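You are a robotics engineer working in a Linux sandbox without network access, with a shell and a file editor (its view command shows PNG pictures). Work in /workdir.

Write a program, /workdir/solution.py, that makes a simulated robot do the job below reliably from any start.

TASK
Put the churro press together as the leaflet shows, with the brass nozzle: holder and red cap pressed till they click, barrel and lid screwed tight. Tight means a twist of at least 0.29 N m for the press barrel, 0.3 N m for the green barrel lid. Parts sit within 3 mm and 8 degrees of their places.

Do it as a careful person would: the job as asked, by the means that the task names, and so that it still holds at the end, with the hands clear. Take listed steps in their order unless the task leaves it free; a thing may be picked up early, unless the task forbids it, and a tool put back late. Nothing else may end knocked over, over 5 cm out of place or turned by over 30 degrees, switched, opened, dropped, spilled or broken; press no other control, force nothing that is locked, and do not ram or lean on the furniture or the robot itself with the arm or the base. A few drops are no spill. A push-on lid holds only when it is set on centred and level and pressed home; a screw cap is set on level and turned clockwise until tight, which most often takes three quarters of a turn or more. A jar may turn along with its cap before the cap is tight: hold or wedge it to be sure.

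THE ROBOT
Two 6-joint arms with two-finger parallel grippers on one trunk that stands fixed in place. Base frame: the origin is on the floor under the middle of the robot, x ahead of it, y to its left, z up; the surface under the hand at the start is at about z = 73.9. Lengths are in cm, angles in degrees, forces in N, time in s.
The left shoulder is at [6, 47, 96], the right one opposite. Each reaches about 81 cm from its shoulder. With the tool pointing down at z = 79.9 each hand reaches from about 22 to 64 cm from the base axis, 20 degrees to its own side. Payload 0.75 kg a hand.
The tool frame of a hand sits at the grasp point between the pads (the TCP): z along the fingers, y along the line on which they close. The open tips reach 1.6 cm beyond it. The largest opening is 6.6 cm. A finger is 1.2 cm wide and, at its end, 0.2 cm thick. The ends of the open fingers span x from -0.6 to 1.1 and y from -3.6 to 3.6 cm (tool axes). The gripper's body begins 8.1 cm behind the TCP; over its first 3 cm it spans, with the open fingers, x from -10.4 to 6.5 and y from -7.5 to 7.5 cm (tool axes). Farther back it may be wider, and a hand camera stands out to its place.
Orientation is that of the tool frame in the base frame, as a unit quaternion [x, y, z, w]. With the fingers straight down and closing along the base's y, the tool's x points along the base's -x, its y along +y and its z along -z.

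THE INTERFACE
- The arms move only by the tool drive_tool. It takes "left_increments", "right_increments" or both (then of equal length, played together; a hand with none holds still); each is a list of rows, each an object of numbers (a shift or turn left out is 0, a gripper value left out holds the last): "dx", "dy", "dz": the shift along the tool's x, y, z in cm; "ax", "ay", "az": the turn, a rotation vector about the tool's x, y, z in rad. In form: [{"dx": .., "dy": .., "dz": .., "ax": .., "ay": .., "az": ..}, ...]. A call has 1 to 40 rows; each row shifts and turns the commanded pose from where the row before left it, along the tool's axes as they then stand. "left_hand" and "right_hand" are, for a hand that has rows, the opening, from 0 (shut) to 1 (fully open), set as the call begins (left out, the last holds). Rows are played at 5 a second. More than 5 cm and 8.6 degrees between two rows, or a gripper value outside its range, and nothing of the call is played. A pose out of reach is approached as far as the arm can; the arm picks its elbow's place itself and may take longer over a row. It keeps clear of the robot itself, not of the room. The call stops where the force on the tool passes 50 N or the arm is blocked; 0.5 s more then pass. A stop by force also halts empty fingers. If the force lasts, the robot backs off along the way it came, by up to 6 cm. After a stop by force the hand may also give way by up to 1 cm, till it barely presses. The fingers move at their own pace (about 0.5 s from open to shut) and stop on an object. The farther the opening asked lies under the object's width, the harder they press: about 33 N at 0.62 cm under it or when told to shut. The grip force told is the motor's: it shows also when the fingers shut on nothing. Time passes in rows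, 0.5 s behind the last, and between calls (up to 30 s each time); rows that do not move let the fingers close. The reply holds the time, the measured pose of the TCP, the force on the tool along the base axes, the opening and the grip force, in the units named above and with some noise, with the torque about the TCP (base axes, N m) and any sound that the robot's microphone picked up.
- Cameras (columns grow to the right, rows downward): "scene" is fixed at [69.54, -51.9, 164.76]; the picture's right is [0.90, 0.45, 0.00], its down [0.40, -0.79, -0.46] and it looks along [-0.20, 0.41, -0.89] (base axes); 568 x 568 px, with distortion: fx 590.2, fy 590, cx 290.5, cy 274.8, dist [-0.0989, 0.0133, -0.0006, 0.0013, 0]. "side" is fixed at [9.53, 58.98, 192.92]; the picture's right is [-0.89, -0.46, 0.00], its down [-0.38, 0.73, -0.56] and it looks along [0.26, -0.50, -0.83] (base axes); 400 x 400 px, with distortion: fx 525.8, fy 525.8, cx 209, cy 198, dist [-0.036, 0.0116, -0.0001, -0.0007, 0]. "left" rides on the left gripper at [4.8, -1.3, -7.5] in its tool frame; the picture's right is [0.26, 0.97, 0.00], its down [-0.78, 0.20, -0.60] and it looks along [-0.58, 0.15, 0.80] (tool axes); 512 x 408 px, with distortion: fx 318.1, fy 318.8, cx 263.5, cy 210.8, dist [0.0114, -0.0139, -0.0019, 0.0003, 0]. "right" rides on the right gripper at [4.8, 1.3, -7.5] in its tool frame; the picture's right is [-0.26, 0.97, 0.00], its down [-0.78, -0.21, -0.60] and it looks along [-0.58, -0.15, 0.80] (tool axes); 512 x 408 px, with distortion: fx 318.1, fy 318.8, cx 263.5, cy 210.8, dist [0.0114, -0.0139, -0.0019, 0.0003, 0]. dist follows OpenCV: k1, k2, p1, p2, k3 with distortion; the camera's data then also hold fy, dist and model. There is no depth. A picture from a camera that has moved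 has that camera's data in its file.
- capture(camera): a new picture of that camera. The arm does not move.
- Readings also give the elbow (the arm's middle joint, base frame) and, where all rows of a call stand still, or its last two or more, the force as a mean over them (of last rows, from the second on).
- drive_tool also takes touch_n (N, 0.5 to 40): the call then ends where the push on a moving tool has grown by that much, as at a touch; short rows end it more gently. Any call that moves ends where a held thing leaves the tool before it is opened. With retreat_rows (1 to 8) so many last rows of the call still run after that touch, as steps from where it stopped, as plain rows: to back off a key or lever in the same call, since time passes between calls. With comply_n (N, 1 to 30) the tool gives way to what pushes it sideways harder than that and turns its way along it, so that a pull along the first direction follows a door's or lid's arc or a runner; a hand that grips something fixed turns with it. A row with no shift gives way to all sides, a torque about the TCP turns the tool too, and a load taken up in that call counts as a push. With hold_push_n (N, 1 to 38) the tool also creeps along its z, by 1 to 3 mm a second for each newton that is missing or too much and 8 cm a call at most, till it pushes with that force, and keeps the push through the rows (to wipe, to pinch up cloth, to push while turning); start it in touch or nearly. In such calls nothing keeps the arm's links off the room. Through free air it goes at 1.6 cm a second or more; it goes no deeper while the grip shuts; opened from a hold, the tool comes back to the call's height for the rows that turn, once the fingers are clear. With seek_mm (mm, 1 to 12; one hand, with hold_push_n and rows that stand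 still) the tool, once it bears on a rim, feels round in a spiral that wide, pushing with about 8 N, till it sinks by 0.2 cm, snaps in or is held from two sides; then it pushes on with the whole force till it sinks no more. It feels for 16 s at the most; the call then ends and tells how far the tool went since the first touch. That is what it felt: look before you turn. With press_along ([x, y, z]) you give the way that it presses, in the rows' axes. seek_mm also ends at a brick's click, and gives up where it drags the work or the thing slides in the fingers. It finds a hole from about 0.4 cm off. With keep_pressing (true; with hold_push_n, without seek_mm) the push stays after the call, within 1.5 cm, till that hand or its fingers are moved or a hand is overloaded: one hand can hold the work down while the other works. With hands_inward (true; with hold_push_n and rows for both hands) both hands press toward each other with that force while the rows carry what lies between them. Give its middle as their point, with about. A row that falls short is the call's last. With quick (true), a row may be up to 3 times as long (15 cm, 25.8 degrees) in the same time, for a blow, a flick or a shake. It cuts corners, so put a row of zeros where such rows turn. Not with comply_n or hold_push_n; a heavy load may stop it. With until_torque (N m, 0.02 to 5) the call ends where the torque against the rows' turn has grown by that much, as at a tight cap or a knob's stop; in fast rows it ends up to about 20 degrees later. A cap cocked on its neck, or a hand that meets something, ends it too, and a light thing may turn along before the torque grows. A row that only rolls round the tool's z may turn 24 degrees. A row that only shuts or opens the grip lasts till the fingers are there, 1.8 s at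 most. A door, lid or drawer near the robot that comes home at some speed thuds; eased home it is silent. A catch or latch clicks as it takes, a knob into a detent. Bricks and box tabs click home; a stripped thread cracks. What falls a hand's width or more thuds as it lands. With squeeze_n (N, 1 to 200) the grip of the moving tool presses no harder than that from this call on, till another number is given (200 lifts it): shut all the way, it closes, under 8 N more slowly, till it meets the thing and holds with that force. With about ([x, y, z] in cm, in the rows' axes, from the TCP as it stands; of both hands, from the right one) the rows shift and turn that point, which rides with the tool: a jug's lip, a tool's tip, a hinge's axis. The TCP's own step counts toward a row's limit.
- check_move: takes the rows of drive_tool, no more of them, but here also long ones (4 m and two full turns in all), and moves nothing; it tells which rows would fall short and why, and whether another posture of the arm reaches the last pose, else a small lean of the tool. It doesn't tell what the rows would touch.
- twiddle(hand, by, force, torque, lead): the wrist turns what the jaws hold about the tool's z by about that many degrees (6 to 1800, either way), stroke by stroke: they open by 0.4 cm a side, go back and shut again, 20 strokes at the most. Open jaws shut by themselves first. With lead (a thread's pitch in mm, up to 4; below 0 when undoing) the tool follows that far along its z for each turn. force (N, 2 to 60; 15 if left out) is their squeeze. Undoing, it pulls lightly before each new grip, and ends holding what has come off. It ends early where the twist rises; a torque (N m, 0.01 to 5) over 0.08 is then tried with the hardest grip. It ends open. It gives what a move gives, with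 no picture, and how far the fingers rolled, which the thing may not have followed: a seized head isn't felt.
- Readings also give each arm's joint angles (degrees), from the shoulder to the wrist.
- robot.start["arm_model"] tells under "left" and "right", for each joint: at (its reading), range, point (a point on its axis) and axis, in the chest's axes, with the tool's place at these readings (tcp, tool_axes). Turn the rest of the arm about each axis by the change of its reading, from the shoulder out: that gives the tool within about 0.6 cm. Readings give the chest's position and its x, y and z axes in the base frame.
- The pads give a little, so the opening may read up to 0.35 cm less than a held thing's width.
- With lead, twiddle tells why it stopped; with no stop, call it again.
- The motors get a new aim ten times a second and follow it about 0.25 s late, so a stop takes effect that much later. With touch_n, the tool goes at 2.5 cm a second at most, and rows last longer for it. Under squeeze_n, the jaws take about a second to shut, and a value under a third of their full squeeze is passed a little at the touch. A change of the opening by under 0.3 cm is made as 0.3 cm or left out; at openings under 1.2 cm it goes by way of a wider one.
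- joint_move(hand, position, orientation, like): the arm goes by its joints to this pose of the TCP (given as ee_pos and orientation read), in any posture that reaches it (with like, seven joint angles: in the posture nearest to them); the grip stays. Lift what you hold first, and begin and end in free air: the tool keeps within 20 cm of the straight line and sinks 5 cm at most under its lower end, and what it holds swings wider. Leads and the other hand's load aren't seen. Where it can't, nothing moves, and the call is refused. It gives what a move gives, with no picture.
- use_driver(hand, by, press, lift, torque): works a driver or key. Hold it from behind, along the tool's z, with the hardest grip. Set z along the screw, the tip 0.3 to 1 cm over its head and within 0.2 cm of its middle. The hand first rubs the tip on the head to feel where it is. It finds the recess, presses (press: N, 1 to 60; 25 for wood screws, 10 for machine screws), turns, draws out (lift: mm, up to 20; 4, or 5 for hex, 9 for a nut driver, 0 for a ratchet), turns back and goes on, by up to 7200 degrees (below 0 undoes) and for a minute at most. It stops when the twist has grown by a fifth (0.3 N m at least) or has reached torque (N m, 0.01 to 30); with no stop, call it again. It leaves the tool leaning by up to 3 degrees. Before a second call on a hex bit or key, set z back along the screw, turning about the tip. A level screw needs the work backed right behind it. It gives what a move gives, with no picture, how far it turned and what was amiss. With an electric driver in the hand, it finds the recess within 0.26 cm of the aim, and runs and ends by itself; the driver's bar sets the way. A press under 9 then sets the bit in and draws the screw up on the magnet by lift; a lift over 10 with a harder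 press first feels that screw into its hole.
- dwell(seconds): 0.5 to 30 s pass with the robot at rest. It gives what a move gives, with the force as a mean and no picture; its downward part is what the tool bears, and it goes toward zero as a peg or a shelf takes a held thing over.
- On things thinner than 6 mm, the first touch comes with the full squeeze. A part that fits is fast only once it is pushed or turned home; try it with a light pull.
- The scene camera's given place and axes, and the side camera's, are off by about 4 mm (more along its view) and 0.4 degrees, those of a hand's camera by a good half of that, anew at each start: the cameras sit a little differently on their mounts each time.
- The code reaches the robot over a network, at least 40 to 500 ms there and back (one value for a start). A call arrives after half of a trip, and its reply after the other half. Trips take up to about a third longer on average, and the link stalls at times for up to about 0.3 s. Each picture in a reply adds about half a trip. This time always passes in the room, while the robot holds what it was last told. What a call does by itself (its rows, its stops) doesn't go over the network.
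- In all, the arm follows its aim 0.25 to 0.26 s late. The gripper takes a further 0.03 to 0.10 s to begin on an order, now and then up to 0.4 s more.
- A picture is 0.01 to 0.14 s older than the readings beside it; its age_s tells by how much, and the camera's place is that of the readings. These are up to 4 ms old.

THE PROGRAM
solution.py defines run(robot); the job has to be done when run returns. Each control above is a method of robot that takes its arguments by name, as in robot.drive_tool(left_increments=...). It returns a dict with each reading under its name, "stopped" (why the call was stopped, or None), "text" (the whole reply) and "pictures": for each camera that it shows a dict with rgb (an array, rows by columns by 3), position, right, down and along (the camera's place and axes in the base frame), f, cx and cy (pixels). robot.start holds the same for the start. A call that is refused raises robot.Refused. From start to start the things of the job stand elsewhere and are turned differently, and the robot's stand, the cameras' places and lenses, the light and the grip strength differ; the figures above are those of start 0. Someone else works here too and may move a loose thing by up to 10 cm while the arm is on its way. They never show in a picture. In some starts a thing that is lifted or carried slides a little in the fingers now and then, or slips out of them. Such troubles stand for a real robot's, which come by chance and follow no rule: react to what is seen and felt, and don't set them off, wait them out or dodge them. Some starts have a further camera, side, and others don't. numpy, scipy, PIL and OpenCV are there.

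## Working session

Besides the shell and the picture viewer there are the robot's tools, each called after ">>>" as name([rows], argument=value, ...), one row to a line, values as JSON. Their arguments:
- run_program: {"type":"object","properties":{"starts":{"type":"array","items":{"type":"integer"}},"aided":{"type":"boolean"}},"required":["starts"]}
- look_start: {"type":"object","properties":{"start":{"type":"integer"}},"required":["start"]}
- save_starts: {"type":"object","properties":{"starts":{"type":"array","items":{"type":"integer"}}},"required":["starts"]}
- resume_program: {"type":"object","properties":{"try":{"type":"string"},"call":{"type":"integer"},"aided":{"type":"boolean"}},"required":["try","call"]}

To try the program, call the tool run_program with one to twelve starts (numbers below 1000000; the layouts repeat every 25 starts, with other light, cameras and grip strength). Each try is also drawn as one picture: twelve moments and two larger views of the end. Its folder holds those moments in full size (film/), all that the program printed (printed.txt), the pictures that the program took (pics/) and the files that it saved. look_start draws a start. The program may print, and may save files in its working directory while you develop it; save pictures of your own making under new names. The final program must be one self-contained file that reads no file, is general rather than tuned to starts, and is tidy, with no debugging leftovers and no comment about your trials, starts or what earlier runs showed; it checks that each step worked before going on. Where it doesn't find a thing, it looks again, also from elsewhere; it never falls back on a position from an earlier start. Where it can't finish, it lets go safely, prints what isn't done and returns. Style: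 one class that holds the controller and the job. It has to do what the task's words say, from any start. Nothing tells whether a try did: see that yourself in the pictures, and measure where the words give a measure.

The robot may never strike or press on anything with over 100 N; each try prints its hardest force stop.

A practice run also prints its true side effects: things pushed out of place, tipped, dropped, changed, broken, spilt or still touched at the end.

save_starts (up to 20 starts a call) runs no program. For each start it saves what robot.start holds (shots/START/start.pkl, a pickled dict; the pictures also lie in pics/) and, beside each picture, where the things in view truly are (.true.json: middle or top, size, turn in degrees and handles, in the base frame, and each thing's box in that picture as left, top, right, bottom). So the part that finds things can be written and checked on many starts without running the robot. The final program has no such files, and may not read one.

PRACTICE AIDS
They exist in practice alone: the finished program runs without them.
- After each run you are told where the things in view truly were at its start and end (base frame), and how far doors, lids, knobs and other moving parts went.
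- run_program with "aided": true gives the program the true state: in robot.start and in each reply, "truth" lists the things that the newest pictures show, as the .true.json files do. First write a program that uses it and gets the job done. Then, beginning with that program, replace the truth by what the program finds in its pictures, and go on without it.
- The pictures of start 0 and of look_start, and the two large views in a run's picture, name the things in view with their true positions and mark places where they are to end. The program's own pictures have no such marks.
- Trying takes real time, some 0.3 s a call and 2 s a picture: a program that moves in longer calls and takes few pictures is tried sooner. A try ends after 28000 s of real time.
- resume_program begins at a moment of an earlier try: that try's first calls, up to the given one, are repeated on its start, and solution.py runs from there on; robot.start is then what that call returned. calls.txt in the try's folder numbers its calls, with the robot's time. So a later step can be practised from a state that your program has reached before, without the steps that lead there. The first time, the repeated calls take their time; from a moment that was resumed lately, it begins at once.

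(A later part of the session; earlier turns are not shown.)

```bash
cd /workdir && cat src/30_calib.py src/40_fit.py
```

```text
    # ------------------------------------------------------------------ pictures and calibration

    def look(self, hand):
        """A picture of a hand's camera, without its lens's distortion, with the arm's readings."""
        picture = self.call("capture", camera=hand)["pictures"][hand]
        axes = Rotation.from_matrix(np.c_[picture["right"], picture["down"], picture["along"]]).as_matrix()
        lens = np.array([[picture["f"], 0, picture["cx"]], [0, picture["fy"], picture["cy"]], [0, 0, 1]])
        rgb = np.asarray(picture["rgb"])
        maps = cv2.initUndistortRectifyMap(lens, np.array(picture["dist"], float), None, lens, rgb.shape[1::-1], cv2.CV_32F)
        view = SimpleNamespace(
            hand=hand, rgb=cv2.remap(rgb, *maps, cv2.INTER_CUBIC, borderMode=cv2.BORDER_REPLICATE), lens=lens,
            q=self.joints(hand), opening=self.opening(hand), read_tool=self.reading(hand),
            read_camera=frame(picture["position"], axes))
        view.camera, view.tool = self.true_poses(view)
        self.develop(view)
        return view

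    def true_poses(self, view, error=None):
        error = self.error[view.hand] if error is None else error
        tool = self.correction(view.hand, view.q, error) @ view.read_tool
        mount = inverse(view.read_tool) @ view.read_camera
        return tool @ frame(mount[:3, 3] + error[6:9], rotation(error[9:12]) @ mount[:3, :3]), tool

    @staticmethod
    def project(view, points):
        """Pixels of points; those behind the camera land far outside the picture."""
        local = (points - view.camera[:3, 3]) @ (view.camera[:3, :3] @ view.lens.T)
        return np.where(local[..., 2:] > 0.5, local[..., :2] / np.maximum(local[..., 2:], 0.5), -1e4)

    @staticmethod
    def rays(view, pixels):
        """Directions of pixels in the camera's own frame."""
        return unit(np.c_[pixels, np.ones(len(pixels))] @ np.linalg.inv(view.lens).T)

    def add_to_calibration(self, view):
        """Matches the view's features with those of the views before it."""
        grey = cv2.cvtColor(view.rgb, cv2.COLOR_RGB2GRAY)
        lit = cv2.erode((cv2.blur(grey, (9, 9)) > 40).astype(np.uint8), np.ones((5, 5)))
        points, marks = cv2.SIFT_create(1200, contrastThreshold=0.012).detectAndCompute(grey, lit)
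        if len(points) < 20:
            return
        view.marks = np.sqrt(marks / marks.sum(1, keepdims=True)).astype(np.float32)
        view.rays = self.rays(view, np.array([p.pt for p in points]) - 0.25)
        for index, other in enumerate(self.views):
            likeness, rows = view.marks @ other.marks.T, np.arange(len(view.marks))
            best = likeness.argmax(1)
            first, mutual = likeness[rows, best], likeness.argmax(0)[best] == rows
            likeness[rows, best] = 0
            pairs = np.flatnonzero(mutual & (1 - first < 0.6 * (1 - likeness.max(1))))
            if len(pairs) < 10 or np.linalg.norm(view.camera[:3, 3] - other.camera[:3, 3]) < 2:
                continue
            a, b = view.rays[pairs], other.rays[best[pairs]]
            keep = cv2.findEssentialMat(a[:, :2] / a[:, 2:], b[:, :2] / b[:, 2:], np.eye(3), cv2.RANSAC, 0.99, 0.005)[1]
            if keep is not None and keep.sum() >= 10:
                keep = keep.ravel() > 0
                self.matches.append(np.c_[np.tile([len(self.views), index], (keep.sum(), 1)), a[keep], b[keep]])
        self.views.append(view)

    def calibrate(self):
        """Finds each arm's errors such that matched rays meet, and the table's height from where they meet."""
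        if len(self.matches) < 12:
            raise Setback("the pictures share too few features to calibrate the arms")
        matches = np.vstack(self.matches)
        one, two = matches[:, :2].T.astype(int)
        arm = np.array([HANDS.index(view.hand) for view in self.views])
        errors, size = np.array([self.error[h] for h in HANDS]), len(ERROR_SPREAD)

        def cameras(values):
            return np.array([self.true_poses(view, values[a])[0] for view, a in zip(self.views, arm)])

        def misses(poses):
            u = np.einsum("nij,nj->ni", poses[one, :3, :3], matches[:, 2:5])
            v = np.einsum("nij,nj->ni", poses[two, :3, :3], matches[:, 5:8])
            base = poses[two, :3, 3] - poses[one, :3, 3]
            a, b, across = np.cross(base, u), np.cross(v, base), np.cross(u, v)
            pixels = 318 * (a * v).sum(1) / np.sqrt((a * a).sum(1) + (b * b).sum(1))
            points = poses[one, :3, 3] - u * ((b * across).sum(1) / ((across * across).sum(1) + 1e-9))[:, None]
            return pixels, points, np.linalg.norm(across, axis=1)

        for step, scale in enumerate((20, 10, 5, 2.5, 1.2, 0.7, 0.5, 0.5, 0.5, 0.5, 0.5)):
            poses = cameras(errors)
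            pixels, points, parallax = misses(poses)
            if step in (0, 3, 6):
                slopes, rises = np.zeros((2, len(pixels), 2, size))
                for k in range(size):
                    nudged = cameras(errors + 0.01 * ERROR_SPREAD * (np.arange(size) == k))
                    for a in (0, 1):
                        changed = misses(np.where((arm == a)[:, None, None], nudged, poses))
                        slopes[:, a, k], rises[:, a, k] = 100 * (changed[0] - pixels), 100 * (changed[1] - points)[:, 2]
                slopes, rises = slopes.reshape(len(pixels), -1), rises.reshape(len(pixels), -1)
            weight = 1 / (1 + (pixels / scale) ** 2) / (2 * scale) ** 2
            normal = slopes.T @ (slopes * weight[:, None]) + np.eye(2 * size)
            gradient = slopes.T @ (weight * pixels) + (errors / ERROR_SPREAD).ravel()
            if step >= 7:
                sound = (np.abs(pixels) < 0.7) & (parallax > 0.2)
                self.table = self.lowest_level(points[sound, 2])
                level = sound & (np.abs(points[:, 2] - self.table) < 0.25)
                rise, height = rises[level] - rises[level].mean(0), points[level, 2] - points[level, 2].mean()
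                normal, gradient = normal + rise.T @ rise / 0.3 ** 2, gradient + rise.T @ height / 0.3 ** 2
            errors = errors - np.linalg.solve(normal, gradient).reshape(2, size) * ERROR_SPREAD
        if np.median(np.abs(pixels)) > 0.6:
            raise Setback("the calibration of the arms doesn't fit the pictures")
        self.error = dict(zip(HANDS, errors))
        for view in self.views:
            view.camera, view.tool = self.true_poses(view)
        pixels, points, parallax = misses(cameras(errors))
        self.cloud = points[(np.abs(pixels) < 0.7) & (parallax > 0.2)]
        self.table = self.lowest_level(self.cloud[:, 2])

    @staticmethod
    def lowest_level(heights):
        """The lowest height near the table's at which many points lie."""
        levels = np.arange(71, 77, 0.02)
        count = np.exp(-0.5 * ((heights[:, None] - levels) / 0.08) ** 2).sum(0)
        peaks = np.flatnonzero((count > 0.3 * count.max()) & (count >= np.roll(count, -1)))
        return levels[peaks[0]]

    def viewpoint(self, hand, target, distance, axes):
        """The tool's pose from which the camera has the target in the clear middle of its picture."""
        sight = unit([-0.36, 0.13 * SIDE[hand], 0.92])
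        return frame(target - axes @ (np.array([4.8, -1.3 * SIDE[hand], -7.5]) + distance * sight), axes)

    def survey(self):
        """Both hands look the table over from varied postures, which also calibrates them."""
        stations = ((52, 42, 40, 10, 5, 0), (52, 36, 36, 65, -15, 90), (55, 34, 38, -55, 20, -80),
                    (56, 22, 36, 0, 15, -10), (50, 20, 33, -90, 0, 0), (54, 8, 38, -45, 22, -40),
                    (50, 0, 37, -5, 20, -70), (46, 12, 34, 40, 8, 20), (36, 2, 33, -105, 15, -70))
        for hand in HANDS:
            self.move(hand, shifted(self.tool(hand), Z * max(102 - self.tool(hand)[2, 3], 0)))
            self.park(hand)
        for hand in HANDS:
            for x, y, distance, yaw, lean, toward in stations:
                side = SIDE[hand]
                axes = tool_axes(side * yaw * DEG, lean * DEG, side * toward * DEG)
                self.move(hand, self.viewpoint(hand, np.array([x, side * y, self.table + 2]), distance, axes))
                self.add_to_calibration(self.look(hand))
            self.park(hand)
        self.calibrate()

    # ------------------------------------------------------------------ fitting shapes to pictures

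    def develop(self, view):
        """Adds to a view where the fingers leave it clear, its colour gradients as a tensor in units of its grain,
        its edges as blurred waves of their direction, and its chroma."""
        tone = cv2.GaussianBlur(np.sqrt(view.rgb / np.float32(255)), (0, 0), 0.7)
        dx, dy = cv2.Scharr(tone, -1, 1, 0), cv2.Scharr(tone, -1, 0, 1)
        tensor = np.dstack([(dx * dx).sum(2), (dx * dy).sum(2), (dy * dy).sum(2)])
        view.clear = np.zeros(tone.shape[:2], np.uint8)
        view.clear[4:-4, 4:-4] = 1
        for corners in finger_corners(view.opening):
            hull = cv2.convexHull(self.project(view, carry(view.tool, corners)).astype(np.int32))
            cv2.fillConvexPoly(view.clear, hull, 0)
        grain = np.percentile((tensor[..., 0] + tensor[..., 2])[view.clear > 0], 30)
        view.tensor = tensor = tensor / np.float32(0.05 + 4 * grain)
        cos, sin = tensor[..., 0] - tensor[..., 2], 2 * tensor[..., 1]
        power, angle = np.hypot(cos, sin), np.arctan2(sin, cos) / 2
        pixels, across = np.indices(power.shape)[::-1].transpose(1, 2, 0), np.dstack([np.cos(angle), np.sin(angle)])
        beside = [cv2.remap(power, (pixels + way * across).astype(np.float32), None, cv2.INTER_LINEAR) for way in (1, -1)]
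        thin = (power >= np.maximum(*beside)) * view.clear * power / (power + 2)
        waves = [cv2.GaussianBlur(thin * wave(n * angle), (0, 0), 1.8) * 4.5 for n in (2, 4) for wave in (np.cos, np.sin)]
        view.waves = np.dstack(waves) / np.maximum(cv2.GaussianBlur(thin, (0, 0), 1.8) * 4.5, 1)[..., None]
        logs = np.log(cv2.blur(view.rgb, (3, 3)) + np.float32(8))
        view.chroma = logs[..., ::2] - logs[..., 1:2]

    @staticmethod
    def at_pixels(picture, pixels):
        """The picture's values at the pixels, or zero outside it."""
        pixels = pixels.astype(np.float32)
        return cv2.remap(picture, pixels, None, cv2.INTER_NEAREST) if pixels.ndim == 3 \
            else cv2.remap(picture, pixels[None], None, cv2.INTER_NEAREST)[0]

    @staticmethod
    def outline(part, eye):
        """The pieces of edge that stand out when a part is seen from this place in its frame."""
        sight = eye - part.edges[:, :3]
        one, two = (sight * part.edges[:, 6:9]).sum(1) > 0, (sight * part.edges[:, 9:12]).sum(1) > 0
        return part.edges[(one != two) | (one & (part.edges[:, 12] > 0))]

    def hidden(self, points, eye, scene):
        """Which points the things of the scene, pairs of a name and a pose, hide from the eye."""
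        hidden = np.zeros(len(points), bool)
        for name, pose in scene:
            local, solids = carry(inverse(pose), points), self.parts[name].solids
            way, gone, left = unit(carry(inverse(pose), eye) - local), np.full(len(points), 0.15), np.flatnonzero(~hidden)
            while len(left):
                gap = distance_to(solids, local[left] + way[left] * gone[left, None])
                hidden[left[gap < -0.04]] = True
                gone[left] += np.maximum(gap, 0.15)
                left = left[(gap >= -0.04) & (gone[left] < np.minimum(np.linalg.norm(eye - points[left], axis=1), 25))]
        return hidden

    def evidence(self, name, pose, view, scene, reach):
        """For each piece of edge in sight: the picture's edges across it, within reach in pixels, how far it moves
        across when the part is shifted or turned about its middle, and how much it counts."""
        part, eye = self.parts[name], view.camera[:3, 3]
        edges = self.outline(part, carry(inverse(pose), eye))
        points, tangents = carry(pose, edges[:, :3]), edges[:, 3:6] @ pose[:3, :3].T
        seen = self.at_pixels(view.clear, self.project(view, points)) > 0
        seen[seen] = ~self.hidden(points[seen], eye, [(name, pose), *scene])
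        if seen.sum() < 8:
            return None
        points, pixels = points[seen], self.project(view, points[seen])
        along = (self.project(view, points + 0.01 * tangents[seen]) - pixels) * 100
        across = unit(along) @ [[0, 1], [-1, 0]]
        shift = np.stack([((self.project(view, points + 0.01 * axis) - pixels) * across).sum(1) * 100 for axis in (X, Y, Z)], 1)
        spots = pixels[:, None] + across[:, None] * np.arange(-reach, reach + 0.1, 0.5)[:, None]
        tensor = cv2.remap(view.tensor, spots.astype(np.float32), None, cv2.INTER_CUBIC)
        u, v = across[:, :1], across[:, 1:]
        power = np.maximum(tensor[..., 0] * u * u + 2 * tensor[..., 1] * u * v + tensor[..., 2] * v * v, 0)
        peak = (power > np.roll(power, 1, 1)) & (power >= np.roll(power, -1, 1)) & (self.at_pixels(view.clear, spots) > 0)
        aligned = np.clip(power / (np.abs(tensor[..., 0] + tensor[..., 2]) + 1e-6), 0, 1) ** 8
        return SimpleNamespace(
            pixels=pixels, peaks=(peak * aligned * power / (power + 1))[:, 1:-1],
            slopes=np.c_[shift, np.cross(points - carry(pose, part.middle), shift)],
            weight=np.linalg.norm(along, axis=1) / np.linalg.norm(shift, axis=1))

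    def fit(self, name, pose, views, doubt, scene=(), axes=np.eye(3)):
        """Fits a part's edges to the views. Its pose is known within doubt: three shifts and three turns, in these axes.

        The result tells the pose, the share of the edges that the pictures bear out, and how many were in sight."""
        middle, moved, spread = self.parts[name].middle, np.zeros(6), np.kron(np.eye(2), axes) / np.maximum(doubt, 1e-5)
        prior = spread @ spread.T
        for blurs in ((2.0, 1.5, 1.2), (1.2, 1.0, 0.8), (0.8, 0.7, 0.7)):
            reach = int(4 * blurs[0]) + 1
            found = [e for e in (self.evidence(name, pose, view, scene, reach) for view in views) if e]
            if not found:
                return SimpleNamespace(pose=pose, score=0.0, count=0)
            peaks, slopes, weight = (np.concatenate([getattr(e, key) for e in found]) for key in ("peaks", "slopes", "weight"))
            offsets, step = np.arange(-reach, reach + 0.1, 0.5)[1:-1], np.zeros(6)
            for blur in np.repeat(blurs, 3):
                pull = peaks * np.exp(-0.5 * ((offsets - (slopes @ step)[:, None]) / blur) ** 2)
                support = pull.sum(1)
                trust = weight * support / (support + 0.15) / (2 * blur) ** 2
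                normal = slopes.T @ (slopes * trust[:, None]) + prior
                step = np.linalg.solve(normal, slopes.T @ (trust * (pull @ offsets) / (support + 1e-9)) - prior @ moved)
            centre, turn = carry(pose, middle), rotation(step[3:])
            pose, moved = frame(centre + step[:3] - turn @ centre, turn) @ pose, moved + step
        borne_out = (peaks * np.exp(-0.5 * ((offsets - (slopes @ step)[:, None]) / 1.2) ** 2)).max(1)
        return SimpleNamespace(pose=pose, score=borne_out @ weight / weight.sum(), count=len(weight))

    def match(self, name, pose, shifts, views, scene=None, pieces=90):
        """How well a part's edges, and how well its colour, agree with the views at each of these shifts from the pose."""
        part, sums = self.parts[name], np.zeros((4, len(shifts)))
        for view in views:
            eye, basis = view.camera[:3, 3], (view.camera[:3, :3] @ view.lens.T).astype(np.float32)
            spots = carry(pose, part.spots)
            if not self.at_pixels(view.clear, self.project(view, spots + few(shifts, 5)[:, None])).any():
                continue
            edges = few(self.outline(part, carry(inverse(pose), eye)), pieces)
            if scene is not None:
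                edges = edges[~self.hidden(carry(pose, edges[:, :3]), eye, [(name, pose), *scene])]
            points, tangents = carry(pose, edges[:, :3]), edges[:, 3:6] @ pose[:3, :3].T
            along = self.project(view, points + 0.01 * tangents) - self.project(view, points)
            angle = np.arctan2(along[:, 0], -along[:, 1])
            local = (np.vstack([spots, points]) - eye).astype(np.float32) @ basis + (shifts.astype(np.float32) @ basis)[:, None]
            pixels = local[..., :2] / np.maximum(local[..., 2:], 0.5)
            clear, count = self.at_pixels(view.clear, pixels), len(spots)
            off = self.at_pixels(view.chroma, pixels[:, :count]) - np.float32(part.colour)
            sums[2] += (clear[:, :count] / (1 + (off[..., 0] / 0.25) ** 4 + (off[..., 1] / 0.35) ** 4)).sum(1)
            sums[3] += clear[:, :count].sum(1)
            if len(points):
                waves = np.stack([wave(n * angle) for n in (2, 4) for wave in (np.cos, np.sin)], 1).astype(np.float32)
                sums[0] += self.at_pixels(view.waves, pixels[:, count:]).reshape(len(shifts), -1) @ waves.ravel() / 2
                sums[1] += clear[:, count:].sum(1)
        return sums[0] / (sums[1] + 0.5 * pieces), sums[2] / (sums[3] + 6)
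```

```bash
cd /workdir && cat src/45_find.py src/50_plan.py
```

```text
    # ------------------------------------------------------------------ finding things

    def resting(self, name, tilt):
        """A part's poses at each heading when it rests, so tilted, with its middle over the origin."""
        part, poses = self.parts[name], []
        count = part.turns if tilt in (0, 180) else 32
        for yaw in np.arange(count) * 2 * np.pi / count:
            axes = rotation(Z * yaw) @ rotation(Y * tilt * DEG)
            poses.append(frame(-(axes @ part.middle) * [1, 1, 0] - Z * (part.edges[:, :3] @ axes[2]).min(), axes))
        return poses

    def home_in(self, name, pose, views, span, doubt, scene=(), turns=(0,), axes=np.eye(3)):
        """Searches within a span along each of the axes, and at these turns about the vertical, then fits the part."""
        centre = carry(pose, self.parts[name].middle)
        pitch = min((np.linalg.norm(view.camera[:3, 3] - centre) for view in views), default=40) / 150
        shifts = grid(*[np.linspace(-s, s, 2 * min(round(s / pitch), 45) + 1) for s in span]) @ axes.T
        best = []
        for turn in turns:
            turned = frame(centre - rotation(Z * turn) @ centre, rotation(Z * turn)) @ pose
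            edges, colour = self.match(name, turned, shifts, views, scene, pieces=150)
            merit = edges * (0.3 + colour)
            best.append((merit.max(), shifted(turned, shifts[merit.argmax()])))
        found = self.fit(name, max(best, key=lambda pair: pair[0])[1], views, doubt, scene, axes)
        found.edges, found.colour = (value[0] for value in self.match(name, found.pose, np.zeros((1, 3)), views, scene))
        found.merit = found.edges * (0.3 + found.colour)
        return found

    def crowds(self, name, pose):
        """Whether the part would lie deep in another thing there."""
        spots = carry(pose, self.parts[name].spots)
        return any(np.mean(distance_to(self.parts[other].solids, carry(inverse(place), spots)) < 0.15) > 0.3
                   for other, place in self.things.items() if other != name and "tray" not in other + name)

    def search(self, name, views, tilt, low, high):
        """The best fit of a part, resting at this tilt, anywhere between two corners of the table."""
        part, poses, tiles, hits, fits = self.parts[name], self.resting(name, tilt), [], [], []
        pitch, height = (1.0, 0.0) if part.size > 10 else (0.5, 0.75 * TRAY_FLOOR)
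        tile = grid(*[np.arange(-7.5, 8) * pitch] * 2, [0])
        rough = poses[:1] if part.size < 5 and tilt in (0, 180) else poses
        for centre in grid(*[np.arange(a, b, 16 * pitch) + 8 * pitch for a, b in zip(low, high)], [self.table + height]):
            near = self.best_views(views, centre + tile, 5)
            tint = max(self.match(name, shifted(pose, centre), tile[::3], near, pieces=1)[1].max() for pose in rough[::9])
            tiles.append((tint, centre, near))
        for tint, centre, near in tiles:
            for pose in rough if tint > 0.6 * max(tile[0] for tile in tiles) else ():
                edges, colour = self.match(name, shifted(pose, centre), tile, near, pieces=60)
                merit = edges * (0.3 + colour)
                hits.append((merit.max(), shifted(pose, centre + tile[merit.argmax()])))
        hits = [hit for hit in sorted(hits, key=lambda hit: -hit[0])[:60] if not self.crowds(name, hit[1])]
        turns = np.linspace(-np.pi, np.pi, 2 * len(poses) // len(rough) + 1) / len(rough) if len(poses) > 1 else (0,)
        doubt = [0.3, 0.3, 0.3, *[0.03 if tilt else 0.005] * 2, 0.05 * (len(poses) > 1)]
        least = 0.5 * hits[0][0] if hits else 0
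        while hits and len(fits) < 6 and hits[0][0] >= least:
            pose = hits[0][1]
            near = self.best_views(views, carry(pose, part.spots), 8)
            fits.append(self.home_in(name, pose, near, (pitch, pitch, height), doubt, turns=turns))
            hits = [hit for hit in hits if np.linalg.norm(carry(hit[1], part.spots) - carry(pose, part.spots), axis=1).max() > 3]
        return max(fits, key=lambda found: found.merit, default=None)

    def best_views(self, views, points, count):
        """The views that show most of these points, and from nearest."""
        worth = [self.at_pixels(view.clear, self.project(view, points)).mean()
                 / np.linalg.norm(view.camera[:3, 3] - points.mean(0)) for view in views]
        return [views[i] for i in np.argsort(worth)[::-1][:count] if worth[i] > 0]

    def find_leaflet(self):
        """The leaflet is the steep plane that holds most of the features high over the table."""
        points = self.cloud - self.table * Z
        points = points[(points[:, 2] > 3) & (points[:, 2] < 28) & (points[:, 0] > 58) & (points[:, 0] < 90)]
        basis, dice = np.c_[np.ones(len(points)), points[:, 1:]], np.random.default_rng(0)
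        trios = [dice.choice(len(points), 3, replace=False) for _ in range(200 if len(points) > 3 else 0)]
        on_plane = max((np.abs(basis @ np.linalg.lstsq(basis[trio], points[trio, 0], rcond=None)[0] - points[:, 0]) < 0.3
                        for trio in trios), key=np.sum, default=np.zeros(1))
        if on_plane.sum() < 15:
            raise Setback("the leaflet isn't to be seen")
        x, slant, lean = np.linalg.lstsq(basis[on_plane], points[on_plane, 0], rcond=None)[0]
        y = np.percentile(points[on_plane, 1], (1, 99)).mean()
        axes = rotation(-Z * np.arctan(slant)) @ rotation(Y * np.arctan(lean))
        self.things["leaflet"] = frame([x + slant * y, y, self.table], axes)

    def scene(self, name, pose):
        """The things, resting or held, that may hide a part at this pose."""
        loads = [(load.name, self.tool(hand) @ load.pose) for hand, load in self.held.items() if load]
        return [(other, place) for other, place in [*self.things.items(), *loads] if other != name and self.parts[other].colour
                and np.linalg.norm((carry(place, self.parts[other].middle) - pose[:3, 3])[:2]) < self.parts[other].size + 12]

    def sight(self, name, views, span=1.0, turns=(0,)):
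        """Updates the pose of a thing from views of its place. Tells whether it is still there."""
        part, pose = self.parts[name], self.things[name]
        tilt = 0.04 if name == "nozzle" or abs(pose[2, 2]) < 0.7 else 0.004
        doubt = [0.5, 0.5, 0.15, tilt, tilt, 0.05 * (part.turns > 1 or abs(pose[2, 2]) < 0.7)]
        found = self.home_in(name, pose, views, (span, span, 0), doubt, self.scene(name, pose), turns)
        self.p('sight', name, found.score, found.edges, found.colour, (found.pose - pose)[:3, 3], found.pose[:3, 2])
        if found.merit > 0.18:
            self.things[name] = found.pose
        return found.merit > 0.18

    def find(self, name, views, low, high, tilts=(0,)):
        """Searches the views for a thing between two corners of the table. Tells whether it is there."""
        fits = [self.search(name, views, tilt, low, high) for tilt in tilts]
        found = max(filter(None, fits), key=lambda fit: fit.merit, default=None)
        self.p('find', name, np.array([f.merit if f else 0 for f in fits]), self.off(name, found and found.pose))
        if found and found.merit > 0.2:
            self.things[name] = found.pose
        return name in self.things

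    def find_things(self):
        """Finds everything in the survey's views: first on its tray's side of the stand, else anywhere in new views."""
        self.things["platform"] = frame(self.table * Z)
        self.find_leaflet()
        for name in [name for name, part in self.parts.items() if part.colour]:
            side = 1 if name in ("left_tray", "pan", "seal", "nozzle", "steel_nozzle") else -1
            y = 6 if name == "stand" else self.things["stand"][1, 3] + 24 * side
            tilts = (0, self.parts[name].lying) if name == "barrel" else (0,)
            if not self.find(name, self.views, (35, y - 20), (67, y + 20), tilts):
                self.find_again(name, (50, y))

    def find_again(self, name, place):
        """Looks for a thing in new views, round a place and then all over the table, and makes sure of it from near."""
        tilts, views = [0, *filter(None, [self.parts[name].lying])], []
        for places in (np.array([place[:2]]), grid((28, 52), (-42, -14, 14, 42))):
            self.things.pop(name, None)
            for x, y in places:
                views += self.views_of(self.nearer_hand(y), np.array([x, y, self.table]), 34, ((-50, 5), (0, 15), (50, 5)))
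            if self.find(name, views, places.min(0) - 15, places.max(0) + 15, tilts):
                middle = carry(self.things[name], self.parts[name].middle)
                near = self.views_of(self.nearer_hand(middle[1]), middle, 22, ((-60, 5), (0, 20), (60, 5)))
                if self.sight(name, near or views):
                    return
        self.things.pop(name, None)
        raise Setback(f"the {name} isn't to be found")

    def nearer_hand(self, y):
        """The hand that looks at things on this side of the table."""
        hand = "left" if y > 0 else "right"
        return OTHER[hand] if self.held[hand] else hand

    def views_of(self, hand, target, distance, slants):
        """Views of a place from slants: pairs of a turn off the arm's own bearing and a lean, in degrees."""
        x, y, _ = target - self.shoulder[hand]
        views = []
        self.park(OTHER[hand])
        for turn, lean in np.array(slants) * DEG:
            pose = self.within_reach(hand, self.viewpoint(hand, target, distance, tool_axes(np.arctan2(y, x) + turn, lean)))
            if pose is not None and self.clearance(hand, [pose], FULL_OPENING).min() > 2:
                self.travel(hand, pose)
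                views.append(self.look(hand))
        return views

    # ------------------------------------------------------------------ planning

    def gaps(self, points, skip=()):
        """How far points lie from the table and the things on it."""
        flat = points.reshape(-1, 3)
        gaps = flat[:, 2] - self.table
        for name, pose in self.things.items():
            part = self.parts[name]
            near = np.flatnonzero(np.linalg.norm(flat - carry(pose, part.middle), axis=1) < part.size + 8)
            if len(near) and name not in skip:
                gaps[near] = np.minimum(gaps[near], distance_to(part.solids, carry(inverse(pose), flat[near])))
        return gaps.reshape(points.shape[:-1])

    def clearance(self, hand, poses, opening, load=None, skip=()):
        """The gaps round the hand, and round what it holds, with one row for each of its poses."""
        balls = hand_balls(hand, opening)
        if load:
            points = carry(load.pose, few(self.parts[load.name].edges[:, :3], 120))
            balls = np.vstack([balls, np.c_[points, np.zeros(len(points))]])
        return self.gaps(np.array([carry(pose, balls[:, :3]) for pose in poses]), skip) - balls[:, 3]

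    def leeway(self, hand, pose):
        """How far a pose keeps the arm from its limits, a straight elbow and a straight wrist."""
        q = self.posture(hand, pose)
        return min(self.joint_margin(q), (q[2] - JOINT_LOW[2]) / 4, q[4] - 16 * DEG)

    def strain(self, hand, poses, opening):
        """How awkward a row of poses is for an arm. It is over 50 where one touches something, infinite if out of reach."""
        leeway = min(self.leeway(hand, pose) for pose in poses)
        if leeway < 2 * DEG:
            return np.inf
        q, gaps = np.array([self.posture(hand, pose) for pose in poses]), self.clearance(hand, poses, opening)
        if np.ptp(q, axis=0).max() > 70 * DEG:
            return np.inf
        balls = hand_balls(hand, opening)
        room = np.minimum(0.15 + 0.7 * (1.6 - balls[:, 2]), 1) + balls[:, 3] / 2
        crowding = (np.maximum(1 - gaps / room, 0) ** 2).max(0).sum()
        return 3 * DEG / leeway + 0.08 * (q[:, [3, 5]] ** 2).sum(1).mean() + crowding + 50 * (gaps.min() < 0)

    def within_reach(self, hand, pose, least=0):
        """The pose, drawn toward the shoulder as far as is needed to reach it; None if that doesn't help."""
        inward = unit((self.shoulder[hand] - pose[:3, 3]) * [1, 1, 0])
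        nearer = (shifted(pose, inward * gone) for gone in range(least, 25))
        return next((pose for pose in nearer if self.leeway(hand, pose) > 2 * DEG), None)

    def sweep(self, hand, stops, pitch):
        """Joint angles that lead from the arm's posture through the given ones, each about a pitch from the last."""
        path = [self.joints(hand)]
        for q in stops:
            poses = [self.forward(hand, path[-1] + (q - path[-1]) * s) for s in np.linspace(0, 1, 5)]
            steps = [inverse(a) @ b for a, b in zip(poses, poses[1:])]
            length = sum(max(np.linalg.norm(s[:3, 3]), 30 * np.linalg.norm(rotation_vector(s[:3, :3]))) for s in steps)
            shares = np.linspace(0, 1, int(length / pitch) + 2)[1:]
            path += list(path[-1] + np.outer(shares - 0.11 * np.sin(2 * np.pi * shares), q - path[-1]))
        return path[1:]

    def travel(self, hand, goal):
        """Goes to a pose by the lowest way that keeps the hand and its load clear of things."""
        start, ways = self.tool(hand), []
        for height, inward in [(-10, 0), *itertools.product((14, 20, 26, 32, 38, 44), (0, 10))]:
            vias = [self.within_reach(hand, shifted(pose, Z * max(self.table + height - pose[2, 3], 0)), inward)
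                    for pose in (start, goal) if inward or self.table + height > pose[2, 3]]
            stops = [self.motor_angles(hand, pose, self.posture(hand, pose)) for pose in [*vias, goal] if pose is not None]
            if self.joint_margin(stops[-1]) < -2 * DEG:
                raise Setback(f"the {hand} arm can't reach {goal[:3, 3].round(1)}")
            poses = np.array([start] + [self.correction(hand, q) @ self.forward(hand, q) for q in self.sweep(hand, stops, 1.5)])
            gaps = self.clearance(hand, poses, self.opening(hand), self.held[hand]).min(1)
            near_ends = [gaps[end] - 0.2 + 0.15 * np.linalg.norm(poses[:, :3, 3] - poses[end, :3, 3], axis=1) for end in (0, -1)]
            ways.append(((gaps - np.minimum(np.minimum(*near_ends), 3)).min(), gaps.min() - min(gaps[0], 0.3), stops))
            if ways[-1][0] >= 0:
                break
        _, gap, stops = max(ways, key=lambda way: way[0])
        if gap < -0.2:
            raise Setback(f"the {hand} arm has no clear way to {goal[:3, 3].round(1)}")
        self.follow(hand, self.sweep(hand, stops, 2.2 if self.held[hand] else 2.8))

    def seat(self, name):
        """Where a part belongs."""
        step, stand = STEPS[name], self.things["stand"]
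        x, y, _ = carry(self.things[step.on], [-0.95 * (name == "pan"), 0, self.parts[step.on].height])
        return frame([x, y, stand[2, 3] + step.height], stand[:3, :3])

    def ways_in(self, name):
        """The rows of poses by which a part can come to its seat: the pan from the side, the others from above."""
        seat, over = self.seat(name), Z * STEPS[name].entry
        if name == "pan":
            return [[seat @ frame(over + [-0.5, side, 0.6]), seat @ frame(over + [-0.5, 0, 0.6]), seat] for side in (9.5, -9.5)]
        spins = np.arange(0, 360, 180 if name == "holder" else 15) * DEG
        return [[shifted(spun(seat, spin), up) for up in (over + 1.2 * Z, STEPS[name].rest * Z)] for spin in spins]

    def best_way(self, hand, name, grasp, ways):
        """Of the ways that a part can go, the one that is easiest with this grasp: its strain and the part's poses."""
        opening = min(STEPS[name].width + 1, FULL_OPENING)
        return min(((self.strain(hand, [pose @ grasp for pose in way], opening), way) for way in ways), key=lambda pair: pair[0])

    def grasps(self, hand, name, higher):
        """The ways to grip a part as it rests: the tool's pose in the part's frame, with its spin and lean.

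        The pan is taken by its handle, the seal by its wall, and the others across their axes."""
        pose, tips = self.things[name], STEPS[name].tips + higher
        if pose[2, 2] > 0.7:
            for spin, lean in grid(np.arange(0, 360, 180 if name == "pan" else 15), (0, 10, 20, 30, 40, -10, -20, -30)) * DEG:
                axes = tool_axes(spin, lean)
                contact = [-6.6 * (name == "pan"), 0, tips + 0.5 * np.cos(lean) + 0.5 * abs(np.sin(lean))]
                yield frame(contact - axes @ [0.3, -2.12 * SIDE[hand] * (name == "seal"), 1.1], axes), spin, lean
        else:
            across = np.arctan2(pose[2, 1], pose[2, 0])
            for spin, lean in grid((across, across + np.pi), np.r_[30:130:10, -30:-130:-10] * DEG):
                axes = tool_axes(spin, lean)
                yield frame(6 * Z - axes @ [0.3, 0, 0.6], axes), spin, lean

    def plan(self, name, ways, hands=HANDS):
        """The hand and the grasp with which a part is best taken and brought along one of the ways, or None.

        Where room is short, the fingers open less, or grip higher."""
        width, lift, plans, onward = STEPS[name].width, Z * (5 if name == "nozzle" else 2.5), [], {}
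        for penalty, (room, higher) in enumerate(((1.8, 0), (1.0, 0), (1.2, 0.42))):
            opening = min(width + room, FULL_OPENING)
            if plans and min(plan.cost for plan in plans) < penalty + 0.5:
                break
            for hand in hands:
                for grasp, spin, lean in self.grasps(hand, name, higher):
                    tool, key = self.things[name] @ grasp, (hand, lean, spin * (len(ways) < 24))
                    cost = self.strain(hand, [backed(tool, 6.5), backed(tool, 2), tool, shifted(tool, lift)], opening)
                    if cost > 50:
                        continue
                    if key not in onward:
                        onward[key] = self.best_way(hand, name, grasp, ways)[0]
                    gap = min(self.clearance(hand, [tool], shut, skip=(name,)).min() for shut in np.linspace(width, opening, 3)[:2])
                    cost += onward[key] + 1.5 * abs(lean) + penalty + 10 * max(0.15 - gap, 0) + 50 * (gap < 0)
                    plans.append(SimpleNamespace(hand=hand, grasp=grasp, opening=opening, lift=lift, cost=cost))
        return min((plan for plan in plans if plan.cost < 50), key=lambda plan: plan.cost, default=None)

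    def ways_aside(self, name):
        """The rows of poses by which a part can be put down on the bare table such that a hand can then fit it."""
        things, options = dict(self.things), []
        now = next((self.tool(hand) @ load.pose for hand, load in self.held.items() if load), things.get(name))
        centre = carry(now, self.parts[name].middle)
        as_it_is = shifted(now, -np.r_[centre[:2], carry(now, self.parts[name].edges[:, :3])[:, 2].min()])
        for place, yaw in itertools.product(grid([29], [-24, 22], [self.table]), np.arange(0, 360, 30) * DEG):
            pose = self.things[name] = frame(place, rotation(Z * yaw)) @ as_it_is
            free = self.gaps(carry(pose, self.parts[name].spots) + 0.5 * Z, (name,)).min() > 0.4
            onward = free and self.plan(name, self.ways_in(name))
            options += [(onward.cost, [shifted(pose, 3 * Z), pose])] if onward else []
        self.things = things
        return [way for cost, way in options if cost < min(cost for cost, _ in options) + 1]

    def stand_route(self):
        """The poses by which the stand goes, clear of the trays, to where both hands reach it, and ends up square."""
        start, yaw = self.things["stand"][:3, 3], yaw_of(self.things["stand"])
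        square, rim = np.pi * round(yaw / np.pi), few(self.parts["stand"].solids[0].edges[:, :3], 70) * [1, 1, 0] + 0.9 * Z

        def tightness(poses, room):
            return np.maximum(room - self.gaps(np.array([carry(pose, rim) for pose in poses]), ("stand",)).min(1), 0) ** 2

        def route(via):
            corners = np.array([start, via, site])
            gone = np.cumsum(np.linalg.norm(np.diff(corners, axis=0, prepend=corners[:1]), axis=1))
            poses = [frame([np.interp(s, gone, column) for column in corners.T], rotation(Z * np.interp(s, (0, 12), (yaw, square))))
                     for s in np.linspace(0, gone[-1], int(gone[-1] / 0.7) + 2)]
            return gone[-1] + 7 * tightness(poses, 1.5).sum(), poses

        sites = grid(np.arange(28.4, 32, 0.3), np.arange(-4, 1, 0.5), start[2:])
        costs = 20 * tightness([frame(site, rotation(Z * square)) for site in sites], 1.0) + np.linalg.norm(sites[:, :2] - SITE, axis=1)
        site = sites[costs.argmin()]
        vias = grid(np.arange(27, 45, 1.5), start[1] + np.arange(-4, 4.1), start[2:])
        return min(map(route, vias), key=lambda pair: pair[0])[1]

    def stand_grasp(self, route):
        """The hand, and its pose in the stand's frame, that can best draw the stand by its ring's wall."""
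        plans = []
        choices = grid((-75, -65, -55, -45, 45, 55, 65, 75), (-90, 90), range(-40, 41, 5)) * DEG
        for hand, (bearing, spin, lean) in itertools.product(HANDS, choices):
            axes = tool_axes(bearing + spin, lean)
            grasp = frame(3.1 * heading(bearing) + 7.8 * Z - axes @ [0.3, 0, 0.6], axes)
            cost = sum(self.strain(hand, [backed(route[end] @ grasp, back) for back in (6, 1.2)], 2.6) for end in (0, -1))
            if cost < 50 and min(self.leeway(hand, pose @ grasp) for pose in route) > 3 * DEG:
                plans.append((cost + abs(lean) + 2 * abs(bearing), hand, grasp))
        if not plans:
            raise Setback("no hand reaches the stand")
        return min(plans, key=lambda plan: plan[0])[1:]
```

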